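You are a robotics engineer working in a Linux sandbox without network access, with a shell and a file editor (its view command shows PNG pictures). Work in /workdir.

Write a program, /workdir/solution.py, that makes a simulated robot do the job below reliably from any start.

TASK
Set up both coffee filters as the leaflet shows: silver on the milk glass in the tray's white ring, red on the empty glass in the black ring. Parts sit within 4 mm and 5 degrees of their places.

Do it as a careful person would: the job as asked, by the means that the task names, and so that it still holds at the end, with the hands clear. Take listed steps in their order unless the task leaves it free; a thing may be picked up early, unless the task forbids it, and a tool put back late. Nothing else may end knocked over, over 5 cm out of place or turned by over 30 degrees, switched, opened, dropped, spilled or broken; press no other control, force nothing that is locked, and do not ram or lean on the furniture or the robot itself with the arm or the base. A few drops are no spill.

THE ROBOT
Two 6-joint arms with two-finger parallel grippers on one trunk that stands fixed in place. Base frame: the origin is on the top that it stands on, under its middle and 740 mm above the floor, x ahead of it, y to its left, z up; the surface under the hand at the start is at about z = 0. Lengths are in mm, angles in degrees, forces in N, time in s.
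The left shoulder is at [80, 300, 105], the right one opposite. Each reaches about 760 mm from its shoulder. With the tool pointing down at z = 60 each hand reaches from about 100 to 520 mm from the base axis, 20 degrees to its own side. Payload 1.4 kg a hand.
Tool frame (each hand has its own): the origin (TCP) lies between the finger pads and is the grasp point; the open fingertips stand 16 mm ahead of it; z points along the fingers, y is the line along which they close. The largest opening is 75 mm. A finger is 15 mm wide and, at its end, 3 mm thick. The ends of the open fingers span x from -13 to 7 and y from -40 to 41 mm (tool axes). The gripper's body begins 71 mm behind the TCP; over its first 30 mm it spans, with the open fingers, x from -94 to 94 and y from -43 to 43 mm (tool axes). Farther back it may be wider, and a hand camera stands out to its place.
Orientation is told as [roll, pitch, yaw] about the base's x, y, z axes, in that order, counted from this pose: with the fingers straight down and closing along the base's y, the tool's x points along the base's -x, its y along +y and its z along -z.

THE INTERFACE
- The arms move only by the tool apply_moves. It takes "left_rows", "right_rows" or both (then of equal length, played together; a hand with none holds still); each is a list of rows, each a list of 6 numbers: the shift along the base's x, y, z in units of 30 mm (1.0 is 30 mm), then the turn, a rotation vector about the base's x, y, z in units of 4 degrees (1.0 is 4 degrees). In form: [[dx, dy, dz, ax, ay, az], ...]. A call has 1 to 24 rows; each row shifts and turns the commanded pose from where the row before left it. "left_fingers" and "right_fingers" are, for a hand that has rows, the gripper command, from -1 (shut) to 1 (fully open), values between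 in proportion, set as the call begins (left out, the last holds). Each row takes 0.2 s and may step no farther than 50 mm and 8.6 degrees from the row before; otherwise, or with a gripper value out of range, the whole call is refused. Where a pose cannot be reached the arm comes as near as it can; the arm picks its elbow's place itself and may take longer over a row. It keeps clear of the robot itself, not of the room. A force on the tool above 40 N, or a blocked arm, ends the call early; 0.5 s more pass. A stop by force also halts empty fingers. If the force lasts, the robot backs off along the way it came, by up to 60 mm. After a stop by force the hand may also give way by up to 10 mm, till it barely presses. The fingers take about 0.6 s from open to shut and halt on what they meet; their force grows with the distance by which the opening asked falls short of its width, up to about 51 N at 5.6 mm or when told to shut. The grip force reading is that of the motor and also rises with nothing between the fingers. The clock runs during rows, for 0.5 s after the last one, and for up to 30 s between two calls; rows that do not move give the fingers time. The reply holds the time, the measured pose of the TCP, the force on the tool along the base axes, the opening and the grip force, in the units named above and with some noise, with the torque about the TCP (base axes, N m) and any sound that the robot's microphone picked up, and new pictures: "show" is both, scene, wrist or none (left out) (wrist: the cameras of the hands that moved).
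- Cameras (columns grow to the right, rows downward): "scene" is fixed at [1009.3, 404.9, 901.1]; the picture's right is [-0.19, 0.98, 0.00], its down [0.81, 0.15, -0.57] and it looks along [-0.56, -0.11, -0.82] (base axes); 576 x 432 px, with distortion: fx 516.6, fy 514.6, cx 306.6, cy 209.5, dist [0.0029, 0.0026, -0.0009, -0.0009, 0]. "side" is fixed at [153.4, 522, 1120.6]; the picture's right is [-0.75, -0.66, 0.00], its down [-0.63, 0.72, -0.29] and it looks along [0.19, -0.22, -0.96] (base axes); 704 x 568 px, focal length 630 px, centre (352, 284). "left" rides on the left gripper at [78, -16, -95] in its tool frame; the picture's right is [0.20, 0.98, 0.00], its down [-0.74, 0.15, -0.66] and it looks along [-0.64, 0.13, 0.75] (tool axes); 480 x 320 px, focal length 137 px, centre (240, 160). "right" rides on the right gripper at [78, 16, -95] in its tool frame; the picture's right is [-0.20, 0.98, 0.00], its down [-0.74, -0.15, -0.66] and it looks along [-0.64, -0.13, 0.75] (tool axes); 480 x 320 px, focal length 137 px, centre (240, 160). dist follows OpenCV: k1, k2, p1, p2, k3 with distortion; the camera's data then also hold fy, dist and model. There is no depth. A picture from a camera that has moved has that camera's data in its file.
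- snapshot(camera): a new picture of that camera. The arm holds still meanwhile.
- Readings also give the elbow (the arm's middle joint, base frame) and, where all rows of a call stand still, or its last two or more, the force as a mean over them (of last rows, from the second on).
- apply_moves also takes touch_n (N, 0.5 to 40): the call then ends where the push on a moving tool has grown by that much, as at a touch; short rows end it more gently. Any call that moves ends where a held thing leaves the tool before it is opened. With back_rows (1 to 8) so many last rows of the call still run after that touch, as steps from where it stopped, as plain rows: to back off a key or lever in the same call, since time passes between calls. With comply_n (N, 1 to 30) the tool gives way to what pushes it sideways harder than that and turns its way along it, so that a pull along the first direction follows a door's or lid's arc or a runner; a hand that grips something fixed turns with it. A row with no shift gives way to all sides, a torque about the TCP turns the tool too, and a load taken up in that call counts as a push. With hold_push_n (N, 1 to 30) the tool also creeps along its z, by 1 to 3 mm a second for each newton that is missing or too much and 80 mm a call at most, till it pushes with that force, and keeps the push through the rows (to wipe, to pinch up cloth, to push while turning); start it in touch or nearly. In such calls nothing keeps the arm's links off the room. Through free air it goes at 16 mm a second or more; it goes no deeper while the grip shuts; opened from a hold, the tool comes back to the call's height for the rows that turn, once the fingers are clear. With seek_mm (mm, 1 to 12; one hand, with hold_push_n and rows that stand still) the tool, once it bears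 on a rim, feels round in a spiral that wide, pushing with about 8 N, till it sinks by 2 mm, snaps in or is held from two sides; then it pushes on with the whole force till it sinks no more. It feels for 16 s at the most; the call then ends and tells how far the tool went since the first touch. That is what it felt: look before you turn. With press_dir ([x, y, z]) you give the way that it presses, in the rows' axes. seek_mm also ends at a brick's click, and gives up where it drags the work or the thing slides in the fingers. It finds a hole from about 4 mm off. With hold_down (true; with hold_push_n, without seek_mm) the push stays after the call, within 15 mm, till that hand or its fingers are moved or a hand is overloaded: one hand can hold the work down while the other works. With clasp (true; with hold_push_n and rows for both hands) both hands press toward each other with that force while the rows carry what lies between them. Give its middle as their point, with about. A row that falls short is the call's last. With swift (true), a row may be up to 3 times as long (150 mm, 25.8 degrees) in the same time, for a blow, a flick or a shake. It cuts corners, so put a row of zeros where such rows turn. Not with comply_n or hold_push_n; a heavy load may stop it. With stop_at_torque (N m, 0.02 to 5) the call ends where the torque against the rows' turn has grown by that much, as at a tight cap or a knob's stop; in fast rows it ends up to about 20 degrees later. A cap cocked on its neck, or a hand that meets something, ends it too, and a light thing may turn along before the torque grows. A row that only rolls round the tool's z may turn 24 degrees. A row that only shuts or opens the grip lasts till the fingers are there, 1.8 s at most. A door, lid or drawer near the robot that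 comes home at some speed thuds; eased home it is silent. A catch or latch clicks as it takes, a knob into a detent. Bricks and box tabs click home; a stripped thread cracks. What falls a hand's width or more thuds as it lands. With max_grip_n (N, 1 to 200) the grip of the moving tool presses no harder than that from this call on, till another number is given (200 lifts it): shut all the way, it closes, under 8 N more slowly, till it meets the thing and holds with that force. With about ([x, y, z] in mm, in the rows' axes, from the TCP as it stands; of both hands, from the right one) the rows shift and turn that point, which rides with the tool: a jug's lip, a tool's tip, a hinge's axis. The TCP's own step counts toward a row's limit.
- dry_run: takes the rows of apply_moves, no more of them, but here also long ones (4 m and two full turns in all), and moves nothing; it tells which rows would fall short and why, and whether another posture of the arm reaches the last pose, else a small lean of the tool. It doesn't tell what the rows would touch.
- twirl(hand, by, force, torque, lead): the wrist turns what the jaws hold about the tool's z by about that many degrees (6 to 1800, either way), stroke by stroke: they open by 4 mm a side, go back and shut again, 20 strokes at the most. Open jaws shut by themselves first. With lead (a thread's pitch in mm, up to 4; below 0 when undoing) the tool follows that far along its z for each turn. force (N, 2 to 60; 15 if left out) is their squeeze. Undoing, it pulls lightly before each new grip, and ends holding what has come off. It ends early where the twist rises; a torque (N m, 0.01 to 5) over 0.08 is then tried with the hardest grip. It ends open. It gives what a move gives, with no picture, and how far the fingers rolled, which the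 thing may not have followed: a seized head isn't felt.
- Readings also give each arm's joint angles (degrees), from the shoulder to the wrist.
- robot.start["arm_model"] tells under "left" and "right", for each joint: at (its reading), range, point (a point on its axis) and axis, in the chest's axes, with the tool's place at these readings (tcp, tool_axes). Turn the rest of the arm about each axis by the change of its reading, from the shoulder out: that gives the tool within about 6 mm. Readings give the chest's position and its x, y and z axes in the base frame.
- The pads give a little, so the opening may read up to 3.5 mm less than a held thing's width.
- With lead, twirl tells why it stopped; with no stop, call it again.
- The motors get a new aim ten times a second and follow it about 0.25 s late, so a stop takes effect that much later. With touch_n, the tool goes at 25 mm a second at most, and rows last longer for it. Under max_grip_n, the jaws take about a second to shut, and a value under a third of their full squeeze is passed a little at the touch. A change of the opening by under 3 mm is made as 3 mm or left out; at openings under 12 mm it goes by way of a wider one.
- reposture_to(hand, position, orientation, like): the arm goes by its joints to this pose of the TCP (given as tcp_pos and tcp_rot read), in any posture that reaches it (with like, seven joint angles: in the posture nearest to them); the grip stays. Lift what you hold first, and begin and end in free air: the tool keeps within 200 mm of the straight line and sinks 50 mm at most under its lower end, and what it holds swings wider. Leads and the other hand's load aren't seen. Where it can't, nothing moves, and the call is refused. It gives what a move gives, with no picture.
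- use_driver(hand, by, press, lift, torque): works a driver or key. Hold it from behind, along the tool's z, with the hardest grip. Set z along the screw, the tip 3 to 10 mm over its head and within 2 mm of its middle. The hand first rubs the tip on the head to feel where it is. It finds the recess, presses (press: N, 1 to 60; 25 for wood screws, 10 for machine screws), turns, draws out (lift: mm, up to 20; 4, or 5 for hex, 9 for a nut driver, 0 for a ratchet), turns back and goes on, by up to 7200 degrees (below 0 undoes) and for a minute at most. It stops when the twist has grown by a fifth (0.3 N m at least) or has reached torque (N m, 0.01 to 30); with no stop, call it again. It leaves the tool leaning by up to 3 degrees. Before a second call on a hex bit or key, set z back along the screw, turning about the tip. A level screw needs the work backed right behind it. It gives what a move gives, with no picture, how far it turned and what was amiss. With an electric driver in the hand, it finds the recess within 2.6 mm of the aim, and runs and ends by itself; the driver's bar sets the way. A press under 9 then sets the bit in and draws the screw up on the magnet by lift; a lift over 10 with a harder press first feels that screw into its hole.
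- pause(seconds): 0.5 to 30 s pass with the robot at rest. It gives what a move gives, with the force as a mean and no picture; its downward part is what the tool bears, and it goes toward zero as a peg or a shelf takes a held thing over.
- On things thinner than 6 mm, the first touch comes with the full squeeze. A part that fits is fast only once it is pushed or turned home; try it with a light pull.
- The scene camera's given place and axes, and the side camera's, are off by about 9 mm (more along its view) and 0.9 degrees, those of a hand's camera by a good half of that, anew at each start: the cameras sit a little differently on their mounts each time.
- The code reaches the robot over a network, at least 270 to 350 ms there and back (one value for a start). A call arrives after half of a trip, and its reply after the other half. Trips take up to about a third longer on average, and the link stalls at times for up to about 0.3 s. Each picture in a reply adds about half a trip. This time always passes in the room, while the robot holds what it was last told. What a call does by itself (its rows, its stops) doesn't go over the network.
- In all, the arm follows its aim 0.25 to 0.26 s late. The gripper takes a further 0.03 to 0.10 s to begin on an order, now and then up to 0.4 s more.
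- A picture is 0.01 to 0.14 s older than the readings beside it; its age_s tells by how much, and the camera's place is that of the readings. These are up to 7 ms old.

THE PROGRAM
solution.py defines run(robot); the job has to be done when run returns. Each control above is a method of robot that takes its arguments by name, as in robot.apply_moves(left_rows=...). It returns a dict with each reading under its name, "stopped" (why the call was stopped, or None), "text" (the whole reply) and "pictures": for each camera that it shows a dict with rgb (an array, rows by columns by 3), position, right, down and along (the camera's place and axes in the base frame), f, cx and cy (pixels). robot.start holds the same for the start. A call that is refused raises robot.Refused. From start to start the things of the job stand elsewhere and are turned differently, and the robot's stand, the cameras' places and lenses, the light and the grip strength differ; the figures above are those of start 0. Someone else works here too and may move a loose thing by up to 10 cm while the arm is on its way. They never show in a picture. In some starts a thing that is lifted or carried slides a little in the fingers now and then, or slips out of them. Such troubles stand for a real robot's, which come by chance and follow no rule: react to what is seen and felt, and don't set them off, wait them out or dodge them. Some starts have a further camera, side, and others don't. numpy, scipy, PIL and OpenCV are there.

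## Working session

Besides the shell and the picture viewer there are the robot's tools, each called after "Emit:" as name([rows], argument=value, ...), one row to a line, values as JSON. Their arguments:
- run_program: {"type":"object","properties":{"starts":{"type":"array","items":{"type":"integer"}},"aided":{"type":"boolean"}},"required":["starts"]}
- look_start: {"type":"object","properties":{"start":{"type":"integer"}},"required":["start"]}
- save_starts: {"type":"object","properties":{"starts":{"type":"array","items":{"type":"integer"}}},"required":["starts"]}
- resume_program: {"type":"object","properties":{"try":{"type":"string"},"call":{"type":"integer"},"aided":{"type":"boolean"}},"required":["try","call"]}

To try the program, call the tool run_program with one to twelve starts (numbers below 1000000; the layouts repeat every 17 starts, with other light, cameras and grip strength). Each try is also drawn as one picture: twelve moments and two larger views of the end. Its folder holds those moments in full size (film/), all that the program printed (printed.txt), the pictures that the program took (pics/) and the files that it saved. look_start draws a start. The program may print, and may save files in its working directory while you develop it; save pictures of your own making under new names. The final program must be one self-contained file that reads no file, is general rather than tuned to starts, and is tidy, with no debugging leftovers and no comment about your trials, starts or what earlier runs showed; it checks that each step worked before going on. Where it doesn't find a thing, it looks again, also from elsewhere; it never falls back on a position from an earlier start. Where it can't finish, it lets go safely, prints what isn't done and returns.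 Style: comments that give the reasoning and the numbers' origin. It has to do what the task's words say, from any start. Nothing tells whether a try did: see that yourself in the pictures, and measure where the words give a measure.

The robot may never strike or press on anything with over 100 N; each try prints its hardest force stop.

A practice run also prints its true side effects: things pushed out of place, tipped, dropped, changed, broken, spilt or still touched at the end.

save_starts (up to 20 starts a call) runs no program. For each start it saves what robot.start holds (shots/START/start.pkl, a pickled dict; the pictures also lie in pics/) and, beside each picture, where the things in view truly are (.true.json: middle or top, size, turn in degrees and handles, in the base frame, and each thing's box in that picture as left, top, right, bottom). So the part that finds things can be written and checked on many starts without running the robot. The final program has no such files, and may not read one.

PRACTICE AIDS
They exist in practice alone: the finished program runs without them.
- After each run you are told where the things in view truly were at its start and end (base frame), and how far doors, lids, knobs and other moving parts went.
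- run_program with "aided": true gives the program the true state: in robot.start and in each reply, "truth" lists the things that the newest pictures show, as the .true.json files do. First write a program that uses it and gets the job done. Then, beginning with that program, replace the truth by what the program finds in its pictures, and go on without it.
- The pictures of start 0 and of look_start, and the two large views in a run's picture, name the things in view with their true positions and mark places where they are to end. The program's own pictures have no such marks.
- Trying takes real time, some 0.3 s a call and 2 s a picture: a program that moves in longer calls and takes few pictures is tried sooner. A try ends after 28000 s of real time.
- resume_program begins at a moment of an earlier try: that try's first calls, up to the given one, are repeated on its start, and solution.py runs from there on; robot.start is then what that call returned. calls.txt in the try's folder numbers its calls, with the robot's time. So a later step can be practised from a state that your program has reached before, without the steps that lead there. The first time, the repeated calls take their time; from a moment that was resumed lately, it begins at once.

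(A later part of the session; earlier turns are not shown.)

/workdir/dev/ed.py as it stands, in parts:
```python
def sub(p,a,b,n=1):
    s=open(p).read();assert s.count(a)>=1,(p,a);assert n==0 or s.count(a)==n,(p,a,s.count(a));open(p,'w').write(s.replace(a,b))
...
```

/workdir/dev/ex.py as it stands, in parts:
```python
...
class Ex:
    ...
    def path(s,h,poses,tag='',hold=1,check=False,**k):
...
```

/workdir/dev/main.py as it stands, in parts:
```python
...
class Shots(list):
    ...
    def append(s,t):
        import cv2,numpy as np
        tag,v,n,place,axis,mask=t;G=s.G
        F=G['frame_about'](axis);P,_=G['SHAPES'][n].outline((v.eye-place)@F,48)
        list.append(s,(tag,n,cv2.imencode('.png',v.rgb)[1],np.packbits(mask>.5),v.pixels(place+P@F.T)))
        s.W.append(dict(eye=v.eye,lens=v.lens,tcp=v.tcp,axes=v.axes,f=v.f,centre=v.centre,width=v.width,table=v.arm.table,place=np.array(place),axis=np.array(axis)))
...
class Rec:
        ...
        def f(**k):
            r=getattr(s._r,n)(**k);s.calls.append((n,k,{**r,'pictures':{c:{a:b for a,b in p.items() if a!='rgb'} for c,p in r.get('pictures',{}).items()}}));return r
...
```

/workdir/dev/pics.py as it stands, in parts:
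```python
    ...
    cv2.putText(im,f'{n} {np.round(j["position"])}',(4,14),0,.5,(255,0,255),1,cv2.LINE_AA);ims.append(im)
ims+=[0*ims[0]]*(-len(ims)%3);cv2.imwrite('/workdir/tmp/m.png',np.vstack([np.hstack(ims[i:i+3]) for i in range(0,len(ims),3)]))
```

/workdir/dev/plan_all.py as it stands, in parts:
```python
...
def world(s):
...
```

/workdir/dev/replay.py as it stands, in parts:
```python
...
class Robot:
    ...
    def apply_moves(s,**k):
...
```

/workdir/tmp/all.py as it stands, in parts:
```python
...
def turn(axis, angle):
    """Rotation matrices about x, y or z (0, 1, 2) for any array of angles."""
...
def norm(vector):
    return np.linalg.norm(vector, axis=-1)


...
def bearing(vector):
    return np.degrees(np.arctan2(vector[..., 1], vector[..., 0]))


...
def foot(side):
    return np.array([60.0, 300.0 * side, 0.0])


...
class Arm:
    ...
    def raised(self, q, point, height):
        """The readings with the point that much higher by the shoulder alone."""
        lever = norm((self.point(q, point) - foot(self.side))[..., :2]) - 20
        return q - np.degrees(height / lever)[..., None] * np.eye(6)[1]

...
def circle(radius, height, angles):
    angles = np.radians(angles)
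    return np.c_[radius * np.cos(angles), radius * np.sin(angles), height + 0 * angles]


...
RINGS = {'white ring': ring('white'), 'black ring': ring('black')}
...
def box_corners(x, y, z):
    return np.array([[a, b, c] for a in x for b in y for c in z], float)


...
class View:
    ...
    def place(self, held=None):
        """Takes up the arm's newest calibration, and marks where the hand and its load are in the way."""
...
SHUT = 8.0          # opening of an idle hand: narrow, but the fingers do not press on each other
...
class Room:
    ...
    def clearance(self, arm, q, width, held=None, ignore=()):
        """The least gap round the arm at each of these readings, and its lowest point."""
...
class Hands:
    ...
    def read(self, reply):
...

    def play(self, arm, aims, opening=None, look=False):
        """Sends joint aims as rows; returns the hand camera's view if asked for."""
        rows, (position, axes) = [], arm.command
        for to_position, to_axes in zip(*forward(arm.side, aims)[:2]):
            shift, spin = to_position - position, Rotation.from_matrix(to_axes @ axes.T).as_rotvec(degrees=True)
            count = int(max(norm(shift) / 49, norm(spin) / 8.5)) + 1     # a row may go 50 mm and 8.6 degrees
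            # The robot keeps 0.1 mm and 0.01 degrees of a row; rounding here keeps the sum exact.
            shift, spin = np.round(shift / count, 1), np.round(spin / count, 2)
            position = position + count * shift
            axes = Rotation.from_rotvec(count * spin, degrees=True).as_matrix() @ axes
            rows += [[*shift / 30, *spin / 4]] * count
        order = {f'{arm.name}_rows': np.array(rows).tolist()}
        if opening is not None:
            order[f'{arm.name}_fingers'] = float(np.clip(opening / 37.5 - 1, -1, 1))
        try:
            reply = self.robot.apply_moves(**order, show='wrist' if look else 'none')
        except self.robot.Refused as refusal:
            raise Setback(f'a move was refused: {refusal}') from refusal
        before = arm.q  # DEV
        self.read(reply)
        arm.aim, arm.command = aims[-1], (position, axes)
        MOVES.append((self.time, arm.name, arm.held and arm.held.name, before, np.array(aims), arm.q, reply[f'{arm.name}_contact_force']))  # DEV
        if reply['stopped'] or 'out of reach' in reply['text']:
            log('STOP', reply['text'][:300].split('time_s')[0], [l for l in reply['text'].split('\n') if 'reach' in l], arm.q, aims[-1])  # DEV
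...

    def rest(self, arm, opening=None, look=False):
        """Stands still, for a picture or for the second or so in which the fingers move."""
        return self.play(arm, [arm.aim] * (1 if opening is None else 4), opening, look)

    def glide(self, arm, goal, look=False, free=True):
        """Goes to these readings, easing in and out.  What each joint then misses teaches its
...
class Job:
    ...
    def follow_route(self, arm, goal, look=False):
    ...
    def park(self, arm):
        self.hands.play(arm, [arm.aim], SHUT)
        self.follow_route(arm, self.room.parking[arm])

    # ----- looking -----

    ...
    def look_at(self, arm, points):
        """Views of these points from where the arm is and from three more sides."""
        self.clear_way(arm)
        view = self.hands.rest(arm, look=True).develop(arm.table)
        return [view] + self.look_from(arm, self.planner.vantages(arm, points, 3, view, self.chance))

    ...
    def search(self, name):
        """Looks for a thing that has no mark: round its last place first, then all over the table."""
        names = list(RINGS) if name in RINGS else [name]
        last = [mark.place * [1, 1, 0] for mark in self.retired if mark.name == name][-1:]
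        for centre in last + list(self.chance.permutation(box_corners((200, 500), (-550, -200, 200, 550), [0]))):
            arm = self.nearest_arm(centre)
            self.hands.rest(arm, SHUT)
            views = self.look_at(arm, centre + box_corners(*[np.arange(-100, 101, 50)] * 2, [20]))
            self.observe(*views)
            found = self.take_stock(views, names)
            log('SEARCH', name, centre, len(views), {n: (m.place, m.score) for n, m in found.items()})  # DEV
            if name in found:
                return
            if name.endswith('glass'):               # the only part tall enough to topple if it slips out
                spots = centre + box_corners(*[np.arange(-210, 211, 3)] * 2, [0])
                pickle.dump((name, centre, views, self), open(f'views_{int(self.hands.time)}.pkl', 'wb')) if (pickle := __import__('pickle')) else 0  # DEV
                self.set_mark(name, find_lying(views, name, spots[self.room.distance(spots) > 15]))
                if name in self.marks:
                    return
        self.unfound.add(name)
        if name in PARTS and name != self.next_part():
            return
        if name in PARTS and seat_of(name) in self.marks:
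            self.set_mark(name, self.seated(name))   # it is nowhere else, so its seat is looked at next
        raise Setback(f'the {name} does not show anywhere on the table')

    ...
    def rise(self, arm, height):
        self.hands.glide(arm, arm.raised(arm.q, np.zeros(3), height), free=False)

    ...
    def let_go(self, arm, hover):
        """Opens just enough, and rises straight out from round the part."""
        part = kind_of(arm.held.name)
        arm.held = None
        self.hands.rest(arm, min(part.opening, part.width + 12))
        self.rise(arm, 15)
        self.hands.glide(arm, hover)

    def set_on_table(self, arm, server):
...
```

```bash
cd /workdir && cat src/b_see.py
```

```text
# ---------------------------------------------------------------------------------------
# The parts.  All are bodies of revolution; points are (radius, height above the underside),
# measured in close pictures.
# ---------------------------------------------------------------------------------------
# Which half of a circle shows.  An end of a glass shows whole from its own side, else by its near half.
NEAR, FAR, ALL, END = 1, -1, 0, None


class Shape:
    """section: the solid's cross-section; circles: the edges that show, with the half that
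    does; walls: mantles that give a straight outline; spots: where which colour lies, as
    (colour, radius, height, angle to either side of the camera's direction).  A clear part
    hides none of its own edges."""

    def __init__(self, section, circles, walls, spots, clear=False):
        self.section, self.circles, self.walls, self.spots = np.array(section, float), circles, walls, spots
        self.radius, self.height = self.section.max(0)
        self.middle = np.mean([z for _, z, _ in circles])
        solid = np.zeros((400, 240), np.uint8)                       # cells of 0.25 mm
        if not clear:
            cv2.fillPoly(solid, [np.int32(self.section * 64)], 1, shift=4)
        self.solid = cv2.erode(solid, np.ones((3, 3), np.uint8))

    def hides(self, points, eye):
        """Whether the part lies between these points and the eye (in its own frame)."""
        steps = points[:, None] + unit(eye - points)[:, None] * np.arange(1.0, 100)[:, None]
        r, z = norm(steps[..., :2]) * 4, steps[..., 2] * 4
        return self.solid[np.int32(np.clip(z, 0, 399)), np.int32(np.clip(r, 0, 239))].any(1)

    def outline(self, eye, count, sunk=None):
        """Points and tangents of the edges that show from the eye, with the part sunk so far
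        into another."""
        facing, away = np.arctan2(eye[1], eye[0]), norm(eye[:2])
        points, tangents = [], []
        for r, z, half in self.circles:
            n = count if r > 15 else count // 3          # a knob's circle is a third as long
            a = (np.arange(n) + 0.5) * 2 * np.pi / n
            if half is END:
                half = ALL if (eye[2] - z) * (z - self.middle) > 0 else NEAR
            elif half == FAR and eye[2] < z:             # from below, a top edge shows by its near half
                half = NEAR
            a = facing + a[half * (np.cos(a) * away - r) >= 0]
            points.append(np.c_[r * np.cos(a), r * np.sin(a), z + 0 * a])
            tangents.append(np.c_[-np.sin(a), np.cos(a), 0 * a])
        for r0, z0, r1, z1 in self.walls:
            slope = (r1 - r0) / (z1 - z0)
            graze = (r0 + slope * (eye[2] - z0)) / away
            n = max(2, int((z1 - z0) * count / 200))
            z = z0 + (np.arange(n) + 0.5) * (z1 - z0) / n
            for a in facing + np.arccos(graze) * np.array([1, -1]) if abs(graze) < 1 else ():
                out = np.array([np.cos(a), np.sin(a), 0])
                points.append(np.outer(r0 + slope * (z - z0), out) + np.outer(z, UP))
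                tangents.append(np.tile(slope * out + UP, (n, 1)))
        points, tangents = np.vstack(points), np.vstack(tangents)
        shown = ~self.hides(points, eye) & (points[:, 2] >= (sunk or 0))
        return points[shown], tangents[shown]


def circle(radius, height, angles):
    angles = np.radians(angles)
    return np.c_[radius * np.cos(angles), radius * np.sin(angles), height + 0 * angles]


def glass(filling):
    milk = [(23.2, 28, ALL)] if filling == 'milk' else []
    return Shape([(0, 0), (24.1, 0), (29, 82), (0, 82)],
                 [(29, 82, END), (26.2, 82, END), (28.4, 73, NEAR), (28.7, 77, NEAR), (24.1, 0, END)] + milk,
                 [(24.1, 0, 29, 82)], [(filling, 10, 28, 150), ('band', 28.5, 75, 50), ('table', 35, 0, 90)], True)


def ring(colour):
    return Shape([(28.6, 0), (32, 0), (32, 10), (28.6, 10)],
                 [(32, 0, ALL), (32, 10, ALL), (28.6, 10, ALL), (28.6, 0, ALL)], [],
                 [(colour, 30.3, 9, 160), ('wood', 43, 0, 110), ('wood', 0, 2, 0)])


def filter_parts(colour, paint, wall):
    saucer = Shape([(0, 0), (24, 0), (24, 7), (42, 7), (42, 9), (29.4, 9), (29.4, 18), (27.8, 18), (27.8, 8), (0, 8)],
                   [(42, 7, NEAR), (42, 9, FAR), (29.4, 9, ALL), (29.4, 18, ALL), (27.8, 18, ALL), (27.8, 8, ALL)],
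                   [(29.4, 9, 29.4, 18)], [(paint, 36, 9, 120), (paint, 10, 14, 150), ('table', 52, 0, 110)])
    chamber = Shape([(0, 0), (24.6, 0), (25, 52), (23.8, 52), (23.8, 16.4), (0, 16.4)],
                    [(24.6, 0, ALL), (25.9, 52, FAR), (23.8, 52, ALL), (23.8, 16.4, ALL)],
                    [(24.7, 0, 25, 52)], [(wall, 25, 24, 50), ('dark', 10, 52, 150), ('table', 35, 0, 90)])
    tamper = Shape([(0, 0), (22.7, 0), (22.7, 2), (2.9, 2), (2.9, 25), (5.9, 25), (5.9, 38), (0, 38)],
                   [(22.7, 0, NEAR), (22.7, 2, FAR), (5.4, 38, FAR)], [(2.9, 2, 2.9, 25), (5.9, 25, 5.9, 38)],
                   [(paint, 15, 2, 140), (wall, 0, 32, 0), ('table', 31, 0, 120)])
    lid = Shape([(0, 0), (22, 0), (22, 7), (28.4, 7), (28.4, 8.3), (6.9, 13), (6.9, 31), (0, 31)],
                [(28.4, 7.5, NEAR), (28.4, 8.3, FAR), (5.9, 13, NEAR), (5.9, 31, FAR)], [(6.9, 13, 6.9, 31)],
                [(paint, 21, 10, 120), ('black', 0, 25, 0), ('table', 38, 0, 110)])
    return {f'{colour} {kind}': shape for kind, shape in
            (('saucer', saucer), ('chamber', chamber), ('tamper', tamper), ('lid', lid))}


PARTS = {'milk glass': glass('milk'), 'empty glass': glass('clear'),
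         **filter_parts('silver', 'pale', 'steel'), **filter_parts('red', 'red', 'red')}
RINGS = {'white ring': ring('white'), 'black ring': ring('black')}
SHAPES = {**PARTS, **RINGS}
TRAY_FLOOR = 9.0                        # above the table

# Colours are told from that of the table top, which takes out each camera's cast and gain:
# ranges of log(red / green), log(blue / green) and log(green), less the table's.
COLOURS = {'table': [(-9, 0.15), (-0.15, 9), (-9, 9)], 'red': [(0.9, 9), (-9, 9), (-9, 9)],
           'pale': [(0.27, 0.65), (-0.18, 9), (-0.4, 9)], 'steel': [(0.15, 0.75), (-0.3, 9), (-9, 9)],
           'dark': [(0.28, 9), (-9, 9), (-9, -0.3)], 'black': [(0.2, 0.85), (-0.22, 9), (-9, -0.4)],
           'white': [(0.25, 0.6), (-0.15, 9), (0, 9)], 'wood': [(0.5, 1.0), (-9, -0.16), (-9, 9)],
           'milk': [(0.27, 0.6), (-0.25, -0.08), (0, 9)], 'band': [(-9, 0.35), (-9, -0.1), (-9, -0.1)],
           'clear': [(0.12, 0.5), (-0.09, 9), (-0.3, 0.3)], 'paper': [(0.35, 0.65), (-0.16, 9), (0.05, 9)]}


def likeness(tint, colour):
    """1 within the colour's ranges, fading out beyond them over about the pictures' grain."""
    low, high = np.float32(COLOURS[colour]).T
    beyond = np.maximum(np.maximum(low - tint, tint - high), 0) / np.float32([0.08, 0.05, 0.15])
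    return np.exp(-0.5 * (beyond ** 2).sum(-1))


@lru_cache(None)
def template(name, elevation, sunk):
    """Outline and spots as seen from 250 mm along +x, so many degrees above the table.  Colours
    are needed only to tell the parts apart while they stand on the table (sunk is None)."""
    shape = SHAPES[name]
    eye = turn(1, -elevation) @ [250, 0, 0] + shape.middle * UP
    spots = [(colour, circle(r, z, np.linspace(-spread, spread, 6 if r else 1)))
             for colour, r, z, spread in (shape.spots if sunk is None else [])]
    return *shape.outline(eye, 24, sunk), spots


def finger_corners(width):
    """Corners of both fingers in tool axes: wedges, straight on the camera's side."""
    corners = np.array([[7, 0, 16], [-5, 0, 16], [7, 3, 16], [-5, 3, 16], [7, 6, -2], [-41, 0, -20],
                        [-80, 0, -45], [-98, 0, -55], [-98, 20, -55], [7, 26, -42], [7, 26, -66], [7, 0, -66]])
    return [(corners + [0, width / 2, 0]) * [1, sign, 1] for sign in (1, -1)]


def skin(held):
    """Points on the outside of a held part, in tool axes."""
    points = np.vstack([circle(r, z, np.arange(0, 360, 22.5)) for r, z in SHAPES[held.name].section if r > 20])
    return held.place + points @ frame_about(held.axis).T


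def box_corners(x, y, z):
    return np.array([[a, b, c] for a in x for b in y for c in z], float)


def sample(image, pixels, how=cv2.INTER_LINEAR):
    """Values of an image at an (n, m, 2) array of pixels; 0 outside it."""
    pixels = np.float32(np.clip(pixels, -9, 9999))
    return np.concatenate([cv2.remap(image, pixels[i:i + 30000], None, how) for i in range(0, len(pixels), 30000)])


def raw_tint(rgb):
    """Colours as logarithms; the 6 grey levels that are added keep the grain of dark pixels small."""
    log = np.log(cv2.GaussianBlur(np.float32(rgb), (0, 0), 0.6) + 6)
    return np.dstack([log[..., 0] - log[..., 1], log[..., 2] - log[..., 1], log[..., 1]])


class View:
    """One picture of a hand camera, with the means to find the parts in it."""

    def __init__(self, arm, picture):
        self.arm, self.q, self.slack, self.width = arm, arm.q, arm.slack, arm.width
        self.f, self.centre = picture['f'], np.array([picture['cx'], picture['cy']]) - 0.5
        self.rgb, self.kept = picture['rgb'], {}
        self.place()

    def place(self, held=None):
        """Takes up the arm's newest calibration, and marks where the hand and its load are in the way."""
        self.eye, self.lens = self.arm.camera(self.q, self.slack)
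        self.tcp, self.axes = self.arm.tool(self.q, self.slack)
        self.open = np.ones(self.rgb.shape[:2], np.float32)
        body = [box_corners((-98, 7), (-44, 44), (-56, -70)), box_corners((-75, -12), (-46, 46), (-60, -140))]
        for corners in finger_corners(self.width) + body + ([skin(held)] if held else []):
            self.cover(self.tcp + corners @ self.axes.T)
        return self

    def cover(self, points):
        """Leaves out the pixels of a convex body, and 3 more all round."""
        points = points[(points - self.eye) @ self.lens[2] > 5]
        if len(points) > 2:
            hull = cv2.convexHull(np.int32(np.clip(self.pixels(points), -5000, 5000) * 16))
            cv2.fillConvexPoly(self.open, hull, 0, shift=4)
            cv2.polylines(self.open, [hull], True, 0, 6, shift=4)

    def table_tint(self):
        """The table is the least red thing in the half of the picture that looks down, and
        fills more than a third of it."""
        tint = raw_tint(self.rgb)[:len(self.rgb) // 2].reshape(-1, 3)
        return np.median(tint[tint[:, 0] < np.percentile(tint[:, 0], 35)], axis=0)

    def develop(self, table):
        """Colours relative to the table, and each pixel's edge direction as a doubled angle."""
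        own = self.table_tint()
        if abs(own[0] - table[0]) < 0.08:
            table = np.r_[table[:2], own[2]]                 # exposure differs between pictures
        self.tint = raw_tint(self.rgb) - np.float32(table)
        self.image = cv2.GaussianBlur(np.float32(self.rgb), (0, 0), 0.6) * np.float32(150 / np.exp(table[2]))
        smooth = cv2.GaussianBlur(self.image, (0, 0), 0.6)
        gx, gy = (cv2.Sobel(smooth, -1, i, 1 - i, scale=1 / 8) for i in (1, 0))
        xx, yy, xy = (gx * gx).sum(2), (gy * gy).sum(2), (gx * gy).sum(2)
        # The smoothest 30 % of a picture show only its grain; an edge is 2.5 times as steep.
        self.grain = max(3.0, 2.5 * np.sqrt(np.percentile(xx + yy, 30)))
        self.edges = np.dstack([xx - yy, 2 * xy]) / np.float32(xx + yy + self.grain ** 2)[..., None]
        return self

    def moved_since(self, earlier, held):
        """Whether the edges on a held part, which rides with the camera, have moved by a pixel or
        more.  24 pixels are some 20 mm, about the length by which the pads overlap a part."""
        on_part = self.place().open - self.place(held).open
        pattern = (earlier.edges * on_part[..., None])[24:-24, 24:-24]
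        match = cv2.matchTemplate(self.edges, pattern, cv2.TM_CCORR)
        log('   match', np.array(np.unravel_index(match.argmax(), match.shape)) - 24, match.max() / match[24, 24])  # DEV
        return match.max() > 1.1 * match[24, 24]     # a pixel's shift costs about a tenth of the match

    def pixels(self, points):
        seen = (points - self.eye) @ self.lens.T
        return seen[..., :2] / np.maximum(seen[..., 2:], 1) * self.f + self.centre

    def ground(self, pixels, height=0.0):
        """Where the rays of these pixels meet a level plane (far away if they do not)."""
        rays = np.c_[(pixels - self.centre) / self.f, np.ones(len(pixels))] @ self.lens
        return self.eye + rays * ((height - self.eye[2]) / np.minimum(rays[:, 2], -1e-3))[:, None]

    def shows(self, points):
        return sample(self.open, self.pixels(points)[:, None])[:, 0] > 0.5

    def busy(self, points):
        """Whether these points show within 12 pixels or so of edges; bare table gives under 0.12."""
        return sample(cv2.blur(norm(self.edges), (25, 25)) * self.open, self.pixels(points)[:, None])[:, 0] > 0.12

    def across(self, points, tangents):
        """Pixels of outline points, and the outline's normals there."""
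        pixels = self.pixels(points)
        return pixels, unit(self.pixels(points + 0.5 * tangents) - pixels)[..., ::-1] * [-1, 1]

    def agreement(self, pixels, normals):
        """How well the picture's edges follow outlines (0 to 1), and what share is in view.
        With less than 40 % in view an outline cannot get the full score."""
        edges, seen = sample(self.edges, pixels), sample(self.open, pixels)
        x, y = normals[..., 0], normals[..., 1]
        total = (seen * (edges[..., 0] * (x * x - y * y) + edges[..., 1] * 2 * x * y)).sum(1)
        return total / np.maximum(seen.sum(1), 0.4 * seen.shape[1]), seen.mean(1)

    def scores(self, name, places, sunk=None, axis=UP):
        """How much the picture looks like this part at each place, and the share in view."""
        frame = frame_about(axis)
        to_eye = (self.eye - places - SHAPES[name].middle * axis) @ frame
        elevations = np.int32(np.degrees(np.arcsin(unit(to_eye)[:, 2])) // 6 * 6 + 3)
        scores, shares = np.zeros((2, len(places)))
        for elevation in np.unique(elevations):
            points, tangents, spots = template(name, int(elevation), sunk)
            chosen = np.flatnonzero(elevations == elevation)
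            facing = np.swapaxes(frame @ turn(2, bearing(to_eye[chosen])), 1, 2)
            colours = np.ones(len(chosen))
            for colour, spot in spots:
                pixels = self.pixels(places[chosen, None] + spot @ facing)
                seen = sample(self.open, pixels)
                match = (seen * likeness(sample(self.tint, pixels), colour)).sum(1)
                # A spot out of view counts for 0.8, and one of the wrong colour for 0.2.
                colours *= np.sqrt(np.maximum((match + 0.1) / (seen.sum(1) + 0.15), 0.04))
            if len(places) > 1000:                    # in a wide search colour sifts first
                chosen, facing, colours = (a[colours > 0.3] for a in (chosen, facing, colours))
            if len(chosen):
                edges, shares[chosen] = self.agreement(*self.across(places[chosen, None] + points @ facing,
                                                                    tangents @ facing))
                scores[chosen] = np.maximum(edges, 0) * colours
        return scores, shares

    def best_near(self, name, place, reach, sunk=None, axis=UP):
        """The best place within reach of a guess, on a grid of about a pixel."""
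        step = max(norm(place - self.eye) / self.f, reach / 25)
        steps = np.arange(-np.ceil(reach / step), np.ceil(reach / step) + 1) * step
        sight = place + SHAPES[name].middle * axis - self.eye
        if norm(sight) < 200 and abs(unit(sight)[2]) < 0.3:          # seen from the side, height tells most
            places = place + box_corners(steps, [0], 2 * steps) @ turn(2, bearing(sight) + 90).T
        else:
            places = place + box_corners(steps, steps, [0])
        scores, shares = self.scores(name, places, sunk, axis)
        best = np.argmax(scores * np.minimum(shares + 0.4, 1))
        return places[best], scores[best], shares[best]

    def best_pose(self, name, middle, axis, sunk, shifts, leans, pivot):
        """The fit of a part that may have shifted by any of the shifts and, about the pivot,
        turned by any of the leans (rotation vectors).  A smaller change is preferred a little."""
        shape, frame = SHAPES[name], frame_about(axis)
        points, tangents = shape.outline((self.eye - middle) @ frame + shape.middle * UP, 36, sunk)
        points, tangents = middle - pivot + (points - shape.middle * UP) @ frame.T, tangents @ frame.T
        turns, merits = Rotation.from_rotvec(leans, degrees=True).as_matrix(), []
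        for turned in turns:
            pixels, normals = self.across(pivot + points @ turned.T + shifts[:, None], tangents @ turned.T)
            merits.append(self.agreement(pixels, normals)[0])
        merits = np.array(merits) - 0.004 * (norm(leans)[:, None] + norm(shifts))    # per degree and mm
        i, j = np.unravel_index(np.argmax(merits), merits.shape)
        middle, axis = pivot + turns[i] @ (middle - pivot) + shifts[j], turns[i] @ axis
        return self.fit(name, middle - shape.middle * axis, axis, sunk, lean=4, shift=4)

    def guesses(self, name, count=3):
        """The likeliest places for a part on all the table in view, up to 750 mm away, where the
        smallest part is still 8 pixels wide."""
        rows, columns = self.open.shape
        pixels = box_corners(np.arange(0, columns, 2), np.arange(0, rows, 2), [0])[:, :2]
        middle = SHAPES[name].middle
        places = self.ground(pixels, middle + (TRAY_FLOOR if name in RINGS else 0))
        places = places[self.busy(places) & (norm(places - self.eye) < 750)] - middle * UP
        scores, shares = self.scores(name, places)
        scores, found = scores * np.minimum(shares + 0.2, 1), []
        while len(found) < count and len(places) and scores.max() > 0.12:
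            place = places[np.argmax(scores)]
            scores[norm(places - place) < 50] = 0
            found.append(self.best_near(name, place, 6))
        return found

    def guessed(self, name):
        """The guesses, searched for once and then kept by their pixels as calibration improves."""
        middle = SHAPES[name].middle * UP
        if name not in self.kept:
            self.kept[name] = [(self.pixels(place + middle), (place + middle)[2], score, share)
                               for place, score, share in self.guesses(name)]
        return [(self.ground(pixel[None], height)[0] - middle, score, share)
                for pixel, height, score, share in self.kept[name]]

    def nearest_edges(self, pixels, normals, reach):
        """Distance along each normal to the edge nearby, and whether there is one.  Among plain
        edges (25 grey levels a pixel) the nearest wins; a parabola places it between the samples."""
        steps = np.arange(-reach - 0.5, reach + 0.6, 0.25)
        values = sample(self.image, pixels[:, None] + normals[:, None] * steps[:, None], cv2.INTER_LANCZOS4)
        slope, steps = norm(values[:, 2:] - values[:, :-2]) * 2, steps[1:-1]
        left, mid, right = slope[:, :-2], slope[:, 1:-1], slope[:, 2:]
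        merit = ((mid > left) & (mid >= right)) * np.minimum(mid, 25) * np.exp(-1.4 * (steps[1:-1] / reach) ** 2)
        left, mid, right = (a[np.arange(len(a)), merit.argmax(1)] for a in (left, mid, right))
        shift = steps[1 + merit.argmax(1)] + 0.125 * (left - right) / np.minimum(left - 2 * mid + right, -1e-6)
        return shift, (merit.max(1) > 0) & (mid > self.grain)

    def fit(self, name, place, axis=UP, sunk=None, lean=1.5, shift=15.0, reaches=(2.0, 1.5, 1.0, 1.0)):
        """Fits a part's outline to the edges, from a guess that is good to about a pixel.

        lean and shift are how far the axis and the place may be from the guess.  The result
        has the spread of the part's middle, which is widest along the line of sight."""
        shape = SHAPES[name]
        first = frame = frame_about(axis)
        start = middle = place + shape.middle * axis
        change, prior = np.zeros(5), np.array([shift] * 3 + [lean] * 2) ** -2.0
        count = int(np.clip(9000 / norm(middle - self.eye), 24, 72))
        for reach in reaches:
            points, tangents = shape.outline((self.eye - middle) @ frame + shape.middle * UP, count, sunk)
            arms = (points - shape.middle * UP) @ frame.T
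            pixels, normals = self.across(middle + arms, tangents @ frame.T)
            seen = sample(cv2.erode(self.open, None, borderValue=0, iterations=2), pixels[:, None])[:, 0] > 0.5
            misses, found = self.nearest_edges(pixels, normals, reach)
            depth = np.maximum((middle + arms - self.eye) @ self.lens[2], 1)
            pull = np.c_[normals * self.f, -(normals * (pixels - self.centre)).sum(1)] @ self.lens / depth[:, None]
            slopes = np.c_[pull, np.radians(np.cross(arms, pull) @ first[:, :2])]
            step = np.zeros(5)
            for _ in range(4):                       # edges are good to half a pixel, some are strays
                weights = seen * found / 0.5 ** 2 / (1 + ((misses - slopes @ step) / (0.4 * reach)) ** 2)
                information = slopes.T @ (slopes * weights[:, None]) + np.diag(prior)
                step = np.linalg.solve(information, slopes.T @ (weights * misses) - prior * change)
            change += step
            middle, frame = start + change[:3], first @ twist(np.r_[change[3:], 0])
        quality, share = self.agreement(pixels[None], normals[None])
        return SimpleNamespace(name=name, view=self, middle=middle, axis=frame[:, 2],
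                               place=middle - shape.middle * frame[:, 2], quality=quality[0], share=share[0],
                               spread=np.linalg.inv(information)[:3, :3])


def frame_about(axis):
    """Axes whose z is the given one."""
    across = unit(np.cross(axis, np.eye(3)[np.argmin(np.abs(axis))]))
    return np.c_[across, np.cross(axis, across), axis]
```

```bash
cd /workdir && cat dev/main.py dev/stub.sh dev/ed.py dev/topple.py; echo ------; cat tmp/patch.py; echo -----; cat tmp/drag.py | head -60; cat dev/sum.sh dev/o.sh
```

```text
"""dev entry: runs src sections with logging, records all calls, saves checkpoints.
resume: write 'RUN tag' into /workdir/tmp/resume (consumed only when robot.start time > 0)"""
import glob,pickle,time,traceback,sys,types,os,copyreg
SRC=''.join(open(f).read() for f in sorted(glob.glob('/workdir/src/[a-z]_*.py')))
class Shots(list):
    def __init__(s,G): s.G=G;s.W=[]
    def append(s,t):
        import cv2,numpy as np
        tag,v,n,place,axis,mask=t;G=s.G
        F=G['frame_about'](axis);P,_=G['SHAPES'][n].outline((v.eye-place)@F,48)
        list.append(s,(tag,n,cv2.imencode('.png',v.rgb)[1],np.packbits(mask>.5),v.pixels(place+P@F.T)))
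        s.W.append(dict(eye=v.eye,lens=v.lens,tcp=v.tcp,axes=v.axes,f=v.f,centre=v.centre,width=v.width,table=v.arm.table,place=np.array(place),axis=np.array(axis)))
def load(out,src=SRC,fn='all.py'):
    import numpy as np
    np.set_printoptions(precision=2,suppress=True,linewidth=250,legacy='1.25')
    def log(*a): print(*[round(float(x),2) if isinstance(x,(float,np.floating)) else x for x in a],file=out,flush=True)
    m=sys.modules['sol']=types.ModuleType('sol');G=m.__dict__
    G.update(log=log,MOVES=[],SHOTS=Shots(G),HOOK=lambda job,tag:job);open(fn,'w').write(src);exec(compile(src,fn,'exec'),G)
    G['View'].__getstate__=lambda s:{k:v for k,v in s.__dict__.items() if k not in('tint','image','edges','open')}
    G['Hands'].__getstate__=lambda s:{k:v for k,v in s.__dict__.items() if k!='robot'}
    G['Mark'].__getstate__=lambda s:{k:v for k,v in s.__dict__.items() if k!='shape'}
    def mark(s,d): s.__dict__.update(d);s.shape=G['SHAPES'][s.name]
    G['Mark'].__setstate__=mark
    return G
def restore(run,tag):
    n,job=pickle.load(open(sorted(glob.glob(f'/workdir/runs/{run}*'))[0]+f'/ck_{tag}.pkl','rb'))
    for a in job.arms:
        if a.held:a.held.view.place(a.held).develop(a.table)
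    return job
class Rec:
    def __init__(s,r): s._r=r;s.start=r.start;s.Refused=r.Refused;s.calls=[('start',{},{**r.start,'pictures':{}})];s.before=0
    def __getattr__(s,n):
        def f(**k):
            r=getattr(s._r,n)(**k);s.calls.append((n,k,{**r,'pictures':{c:{a:b for a,b in p.items() if a!='rgb'} for c,p in r.get('pictures',{}).items()}}));return r
        return f
def dump(G):
    pickle.dump(G['MOVES'],open('moves.pkl','wb'))
    pickle.dump(list(G['SHOTS']),open('shots.pkl','wb'));pickle.dump(G['SHOTS'].W,open('views.pkl','wb'))
def run(robot):
    out=open('out.txt','w');G=load(out);r=Rec(robot);t=time.process_time();wait=[None]
    def hook(job,tag):
        tag=tag.replace(' ','_')
        if tag=='start':
            if robot.start['time_s']>0:
                run,wait[0]=open('/workdir/tmp/resume').read().split()[:2];job=restore(run,wait[0]);job.hands.robot=r
                if os.path.exists('/workdir/tmp/patch.py'):exec(open('/workdir/tmp/patch.py').read(),dict(G,job=job))
            return job
        tag+='_2'*os.path.exists(f'ck_{tag}.pkl')
        pickle.dump((len(r.calls)-1,job),open(f'ck_{tag}.pkl','wb'));G['log']('CK',tag,'call',len(r.calls)-1);return job
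    G['HOOK']=hook
    start=int(os.getcwd().split('start')[-1].split('_')[0]) if 'start' in os.getcwd() else -1
    exec(open('/workdir/dev/topple.py').read(),G)
    try: G['trial'](G['Job'](r),start) if start in G['PLAN'] and robot.start['time_s']==0 else G['run'](r)
    except Exception: traceback.print_exc(file=out);print(traceback.format_exc()[-400:] if 'Exception: end' not in traceback.format_exc() else 'end')
    finally:
        print('cpu',time.process_time()-t,'MB',__import__('resource').getrusage(0).ru_maxrss//1024,file=out,flush=True);pickle.dump(r.calls,open('calls.pkl','wb'));dump(G)
#!/bin/bash
printf "import sys; sys.path.insert(0,'/workdir/dev')\nfrom main import run\n" > /workdir/solution.py
def sub(p,a,b,n=1):
    s=open(p).read();assert s.count(a)>=1,(p,a);assert n==0 or s.count(a)==n,(p,a,s.count(a));open(p,'w').write(s.replace(a,b))
def between(p,a,b,new):
    s=open(p).read();i=s.index(a);j=s.index(b,i);open(p,'w').write(s[:i]+new+s[j:])
A,B,C,D,E,F,G=(f'/workdir/src/{n}.py' for n in('a_kin','b_see','c_map','d_room','e_move','f_plan','g_job'))
"""dev test of the recovery: lays parts on their sides on purpose, forgets them, and lets the job stand them up.
PLAN[start] = list of (part, grip tilt, change of tilt, radius, swing)"""
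PLAN=eval(open('/workdir/tmp/topple_plan.txt').read())
def lay(job,name,T0,dT,r,swing):
    mark=job.marks[name]
    for _ in range(4):
        mark=job.marks[name];picks=job.planner.picks(mark)
        pick=min(picks,key=lambda p:abs(p.tilt-T0)+p.cost+20*(p.arm is not job.nearest_arm(mark.place)));job.take(pick)
        if pick.arm.held:break
    arm=pick.arm;held=arm.held
    spots=job.planner.bare[name];out=spots-foot(arm.side)
    rank=np.abs(norm(out)-r)-2*np.minimum(job.room.distance(spots),130)
    for spot in spots[np.argsort(rank)]:
        axes=attitude(bearing(spot-foot(arm.side))+swing*arm.side,pick.tilt+dT)
        tcp=spot-axes@held.place;tcp[2]-=(tcp+skin(held)@axes.T)[:,2].min()-5
        q=arm.joints_for(tcp+np.outer([0,60],UP),axes)
        if in_range(q).all() and job.room.clearance(arm,q,75,held)[0].min()>8:break
    else: raise Setback('no spot to lay')
    log('LAY',name,pick.tilt,spot,'r',norm(spot-foot(arm.side)),'mouth',axes@held.axis)
    job.travel(arm,q[1]);job.hands.glide(arm,q[0],free=False);arm.held=None
    job.hands.rest(arm,75);job.hands.glide(arm,q[1]);job.hands.rest(arm,SHUT)
    job.retired.append(Mark(name,spot,0))
def trial(job,start):
    job.survey();HOOK(job,'surveyed')
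    for name,*how in PLAN[start]:
        try: lay(job,name,*how)
        except Setback as s:
            log('LAYFAIL',s);job.recover()
            for a in job.arms:
                if a.held:job.set_on_table(a,None)
            continue
        HOOK(job,f'laid {name} {int(job.hands.time)}')
        for _ in range(9):
            job.attempt=None
            try: job.work_on(name)
            except Setback as s: log('SETBACK',s);job.recover()
            m=job.marks.get(name)
            if m and not m.lying and m.sightings:break
        else:
            log('NOT STOOD',name);return
        log('STOOD',name,m.place,len(m.sightings))
------
arm=job.arms[1];H=job.hands
spots=job.planner.bare['red lid']
for tilt,roll in((62,0),(70,0),(70,30)):
    best=None
    for s in spots:
        out=s-foot(arm.side)
        if not 480<norm(out)<640:continue
        axes=attitude(bearing(out),tilt,roll*arm.side);cam=np.array([81,-17*arm.side,-98.])
        tcp=s+(30-(axes@cam)[2])*UP;q=arm.joints_for(tcp+np.outer([0,50],UP),axes)
        if in_range(q).all():
            m,r=arm_balls(arm,q,8);g=(np.delete(job.room.distance(m)-r,-6,-1)).min()
            if best is None or g>best[0]:best=g,q
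    g,q=best;job.travel(arm,q[1]);H.glide(arm,q[0]);q=q[0];tip=np.array([7,0,16.]);o=[]
    for k in range(0,9):
        H.glide(arm,arm.raised(q,cam,-4*k),free=False)
        o.append('%.1f/%.1f/%.1f(%.0f)'%(30-4*k,arm.point(arm.q,cam)[2],arm.camera(arm.q,arm.slack)[0][2],arm.point(arm.q,tip)[2]))
    print(tilt,roll,round(g),*o);job.rise(arm,50)
raise Exception('end')
-----
def drag_options(job,name,rc,zc,pull=90,W=0):
    mark=job.marks[name];out=[]
    for arm in job.arms:
        if norm(mark.place-foot(arm.side))>800:continue
        for tilt in np.arange(40,70,2.5):
            for roll in range(0,91,10):
                for swing in range(-30,31,10):
                    head=bearing(mark.place-foot(arm.side))+swing
                    axes=attitude(head,tilt,roll*arm.side);d=turn(2,head)[:,0]
                    tips=box_corners([7],[-3-W/2,3+W/2],[16]);tip=tips[np.argmin(tips@axes[2])]
                    p=mark.place-rc*d+zc*UP;tcp=p-axes@tip;away=55*unit(UP-axes[:,2])
                    q=arm.joints_for(tcp+np.array([0*d,away/2,away,-d*pull/2,-d*pull,away-d*pull]),axes)
                    if not in_range(q).all():continue
                    m,r=arm_balls(arm,q,W);low=(m[...,2]-r)[:,20:].min()
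                    gap=job.room.clearance(arm,q,W,None,[name])[0].min()
                    pg=job.room.distance(mark.place-np.outer([.5,1],d*pull)+5*UP,[name]).min()-mark.shape.radius
                    out.append(SimpleNamespace(arm=arm,tilt=tilt,roll=roll,swing=swing,q=q,low=low,gap=gap,pg=pg,axes=axes,tip=tip,d=d,p=p))
    return out
def truth(job,name):
    r=job.hands.robot.calls[-1][2];return [(t['centre'],t['yaw']) for t in r.get('truth',[]) if t['name'].replace(' filter','')==name],r[job._arm.name+'_contact_force']
def drag(job,name,rc,zc,press,pull=90,roll=None):
    O=[o for o in drag_options(job,name,rc,zc,pull) if o.gap>3 and o.low>8 and o.pg>5 and roll in(None,o.roll)]
    o=min(O,key=lambda o:o.roll/20+abs(o.swing)/10+max(48-o.q[0,2],0)/2+100/o.low+40/o.gap);arm=job._arm=o.arm;H=job.hands;mark=job.marks[name]
    print('opt',o.tilt,o.roll,o.swing,o.q[0].round(),round(o.gap),round(o.low))
    job.travel(arm,o.q[2]);view=job.observe(H.rest(arm,0,True));place=job.locate(view,mark,8);print('hover',place,truth(job,name))
    p=place-rc*o.d+zc*UP;q=arm.joints_for(p-o.axes@o.tip,o.axes);H.glide(arm,arm.raised(q,o.tip,9))
    place=job.locate(job.observe(H.rest(arm,look=True)),mark);p=place-rc*o.d+zc*UP;print('over',arm.point(arm.q,o.tip)-p)
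    goal=H.line_up(arm,o.tip,p,2.0)
    H.glide(arm,arm.raised(goal,o.tip,-press),True,False);print('down',arm.point(arm.q,o.tip)-p,truth(job,name))
    q=arm.joints_for(p-o.axes@o.tip-o.d*pull,o.axes)
    H.glide(arm,arm.raised(q,o.tip,-press),True,False);print('pulled',arm.point(arm.q,o.tip)-p,-o.d*pull,truth(job,name))
    job.rise(arm,30);H.glide(arm,o.q[5],True);print('up',truth(job,name))
#!/bin/bash
# dev/sum.sh RUNNO : notable lines of all starts of a run
for d in /workdir/runs/$1_start*; do echo "== $(basename $d)"; /workdir/dev/o.sh $(basename $d) | grep -E "^(SETBACK|STOP|MOVED|SEARCH|SLIPPED|STAGE|look_from|cpu|Traceback)|AMISS|track" | cut -c1-${2:-110}; done
#!/bin/bash
# dev/o.sh RUN [from-pattern [to-pattern]] : log without motion lines
f=$(ls -d /workdir/runs/$1 /workdir/runs/$1* 2>/dev/null|head -1)/out.txt
if [ -n "$2" ]; then sed -n "/$2/,/${3:-zzzz}/p" $f; else cat $f; fi | grep -v "^   [a-z]" | sed -E 's/array//g; s/([0-9]\.[0-9][0-9])[0-9]+/\1/g' | tr -s ' ' | cut -c1-200
```

```bash
cd /workdir && cat dev/plan_all.py dev/check.py; ls runs 2>/dev/null | tail -40; ls; df -h /workdir | tail -1; nproc
```

```text
import sys;sys.path.insert(0,'/workdir/dev')
import main,time,pickle
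G=main.load(sys.stdout,fn='/workdir/tmp/all.py');globals().update(G)
exec(open('/workdir/dev/lib.py').read().split('\n',4)[4])
import json
def world(s):
    T={}
    for c in ('scene','side','left','right'):
        try: j=json.load(open(f'/workdir/shots/{s}/pics/000_{c}.true.json'))['things']
        except Exception: continue
        for t in j: T.setdefault(t['name'],t)
    O=truth_places(T.values());room=Room();arms=[Arm(h) for h in SIDE]
    for a in arms:a.errors=a.errors*0;room.parking[a]=view_pose(a,40,250,290,45,0);a.q=room.parking[a];a.width=8
    for n,p in O.items():room.marks[n]=Mark(n,p,level_of(n))
    if 'leaflet' in T:room.leaflet=np.r_[T['leaflet']['centre'][:2],T['leaflet']['yaw']+90]
    return room,arms
for s in range(17):
    room,arms=world(s);P=Planner(arms,room);out=[]
    for n in PARTS:
        if n not in room.marks: out.append(n+'?');continue
        m=room.marks[n];r=min(norm(m.place-foot(a.side)) for a in arms);picks=P.picks(m)
        if not picks: out.append(f'{n} r{r:.0f} NONE');continue
        p=min(picks,key=lambda p:p.cost)
        if p.tilt>=45 or p.gap<8:out.append(f'{n} r{r:.0f} t{p.tilt:.0f} roll{p.roll} gap{p.gap:.0f}')
    print(s,' | '.join(out))
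"""python3 dev/check.py < text of run_program's reply lines : offsets from the ring axes"""
import sys,re,numpy as np
Z=dict(glass=50,saucer=93,chamber=119,tamper=128,lid=154)
for l in sys.stdin:
    if 'coffee tray' not in l:continue
    T={n.strip():(np.array(p.split(','),float),float(a)) for n,p,a in re.findall(r'([a-z ]+) middle \[(.*?)\], turned (\S+)',l)}
    c,a=T.pop('coffee tray');u=np.array([np.cos(np.radians(a)),np.sin(np.radians(a))]);T.pop('leaflet',0)
    o={n:(np.linalg.norm(p[:2]-c[:2]-u*(-62 if n[:4] in('milk','silv') else 62)),p[2]-Z[n.split()[-1]]) for n,(p,_) in T.items()}
    print(len(o),'max off %.1f'%max(v[0] for v in o.values()),'max dz',max(abs(v[1]) for v in o.values()))
022_start1009
022_start1010
022_start1011
022_start1012
022_start1013
022_start1014
023_start1005
023_start3
023_start7
023_start9
024_start7
025_start10
025_start2
025_start3
025_start4
025_start8
025_start9
026_start1015
026_start1016
026_start1017
026_start1018
026_start1019
026_start1020
027_start1017
028_start1021
028_start1022
028_start1023
028_start1024
028_start1025
028_start1026
029_start1024
030_start1024
031_start1024
032_start1020
032_start1021
032_start1022
032_start1024
033_start1024
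034_start1020
035_start1024
dev
pics
runs
shots
solution.py
src
start0
tmp
/dev/vda        252G  7.1G   75G   9% /
2
```

```bash
cd /workdir && python3 - <<'E'
import sys;sys.path.insert(0,'dev')
from ed import *
sub(G,"""        self.hands.play(arm, [arm.aim], SHUT)
        self.follow_route(arm, self.room.parking[arm])
""","""        self.follow_route(arm, self.room.parking[arm])
        self.hands.play(arm, [arm.aim], SHUT)
""")
sub(G,"""            self.hands.rest(arm, SHUT)
            views = self.look_at(""","""            gap, lowest = self.room.clearance(arm, arm.q, SHUT)
            if gap > 10 and lowest > 100:            # shut fingers hide less, and up here they pinch nothing
                self.hands.rest(arm, SHUT)
            views = self.look_at(""")
sub(G,"""        self.rise(arm, 15)
        self.hands.glide(arm, hover)
""","""        self.rise(arm, 15)
        self.hands.glide(arm, arm.raised(hover, np.zeros(3), 15))
""")
sub(E,"def play(self, arm, aims, opening=None, look=False):","def play(self, arm, aims, opening=None, look=False, **options):")
sub(E,"self.robot.apply_moves(**order, show=","self.robot.apply_moves(**order, **options, show=")
sub(E,"""    def rest(self, arm, opening=None, look=False):""","""    def rest(self, arm, opening=None, look=False, **options):""")
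sub(E,"(1 if opening is None else 4), opening, look)","(1 if opening is None else 4), opening, look, **options)")
E
python3 dev/plan_all.py 2>&1 | cut -c1-220
```

```text
0 red tamper r668 t62 roll20 gap8
1 silver lid r626 t45 roll0 gap29 | red tamper r747 t70 roll44 gap11
2 silver tamper r746 t70 roll44 gap20
3 
4 milk glass r737 t72 roll0 gap34 | red lid r716 t62 roll32 gap19
5 red chamber r701 t62 roll0 gap25
6 
7 
8 empty glass r656 t55 roll0 gap64
9 
10 red chamber r667 t55 roll0 gap19
11 red lid r651 t50 roll0 gap25
12 
13 
14 
15 red tamper r105 t5 roll0 gap8
16 
```

```bash
cd /workdir && cat > tmp/a.py <<'E'
src=open('/workdir/dev/plan_all.py').read().split('for s in range(17)')[0];exec(src)
import matplotlib;matplotlib.use('Agg');import matplotlib.pyplot as plt
fig,ax=plt.subplots(2,2,figsize=(14,13))
for a,(s,n) in zip(ax.ravel(),((0,'red tamper'),(1,'red tamper'),(2,'silver tamper'),(4,'red lid'))):
    room,arms=world(s)
    for k,m in room.marks.items():
        a.add_patch(plt.Circle(m.place[:2],m.shape.radius,fill=k==n));a.text(*m.place[:2],k,fontsize=8)
    for side in(1,-1):a.add_patch(plt.Circle(foot(side)[:2],62,color='k'));a.add_patch(plt.Circle(foot(side)[:2],650,fill=False,color='g'))
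    p=room.marks[n].place;f=min((foot(1),foot(-1)),key=lambda f:norm(p-f));a.plot([p[0],f[0]],[p[1],f[1]],'r')
    if room.leaflet is not None:
        c=box_corners((-96,96),(-210,210),[0])[[0,1,3,2,0]]@turn(2,room.leaflet[2]).T+room.leaflet*[1,1,0];a.plot(c[:,0],c[:,1])
    a.set_xlim(0,950);a.set_ylim(-800,800);a.set_aspect(1);a.set_title(s)
plt.tight_layout();plt.savefig('/workdir/tmp/m.png',dpi=75)
E
python3 tmp/a.py 2>&1 | tail -3
```

```text
    import matplotlib;matplotlib.use('Agg');import matplotlib.pyplot as plt
    ^^^^^^^^^^^^^^^^^
ModuleNotFoundError: No module named 'matplotlib'
```

```bash
cd /workdir && cat > tmp/a.py <<'E'
src=open('/workdir/dev/plan_all.py').read().split('for s in range(17)')[0];exec(src)
ims=[]
for s,n in ((0,'red tamper'),(1,'red tamper'),(2,'silver tamper'),(4,'red lid')):
    room,arms=world(s);im=np.full((450,750,3),255,np.uint8);P=lambda p:(int(375-p[1]/2.1),int(440-p[0]/2.1))
    for k,m in room.marks.items():
        cv2.circle(im,P(m.place),int(m.shape.radius/2.1),(0,0,200),-1 if k==n else 1);cv2.putText(im,k[0]+k.split()[1][:3],P(m.place),0,.4,(0,0,0))
    for side in(1,-1):cv2.circle(im,P(foot(side)),30,(0,0,0),-1);cv2.circle(im,P(foot(side)),int(650/2.1),(0,160,0),1)
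    p=room.marks[n].place;f=min((foot(1),foot(-1)),key=lambda f:norm(p-f));cv2.line(im,P(p),P(f),(255,0,0))
    w,b=(room.marks[k].place for k in RINGS);c=box_corners((-130,130),(-70,70),[0])[[0,1,3,2]]@turn(2,bearing(b-w)).T+(w+b)/2
    cv2.polylines(im,[np.int32([P(x) for x in c])],True,(0,100,200))
    if room.leaflet is not None:
        c=box_corners((-96,96),(-210,210),[0])[[0,1,3,2]]@turn(2,room.leaflet[2]).T+room.leaflet*[1,1,0];cv2.polylines(im,[np.int32([P(x) for x in c])],True,(0,0,0))
    cv2.putText(im,str(s),(10,20),0,.7,(0,0,0));ims.append(im)
cv2.imwrite('/workdir/tmp/m.png',np.vstack([np.hstack(ims[:2]),np.hstack(ims[2:])]))
E
python3 tmp/a.py 2>&1 | tail -3
```

```text
(no output)
```

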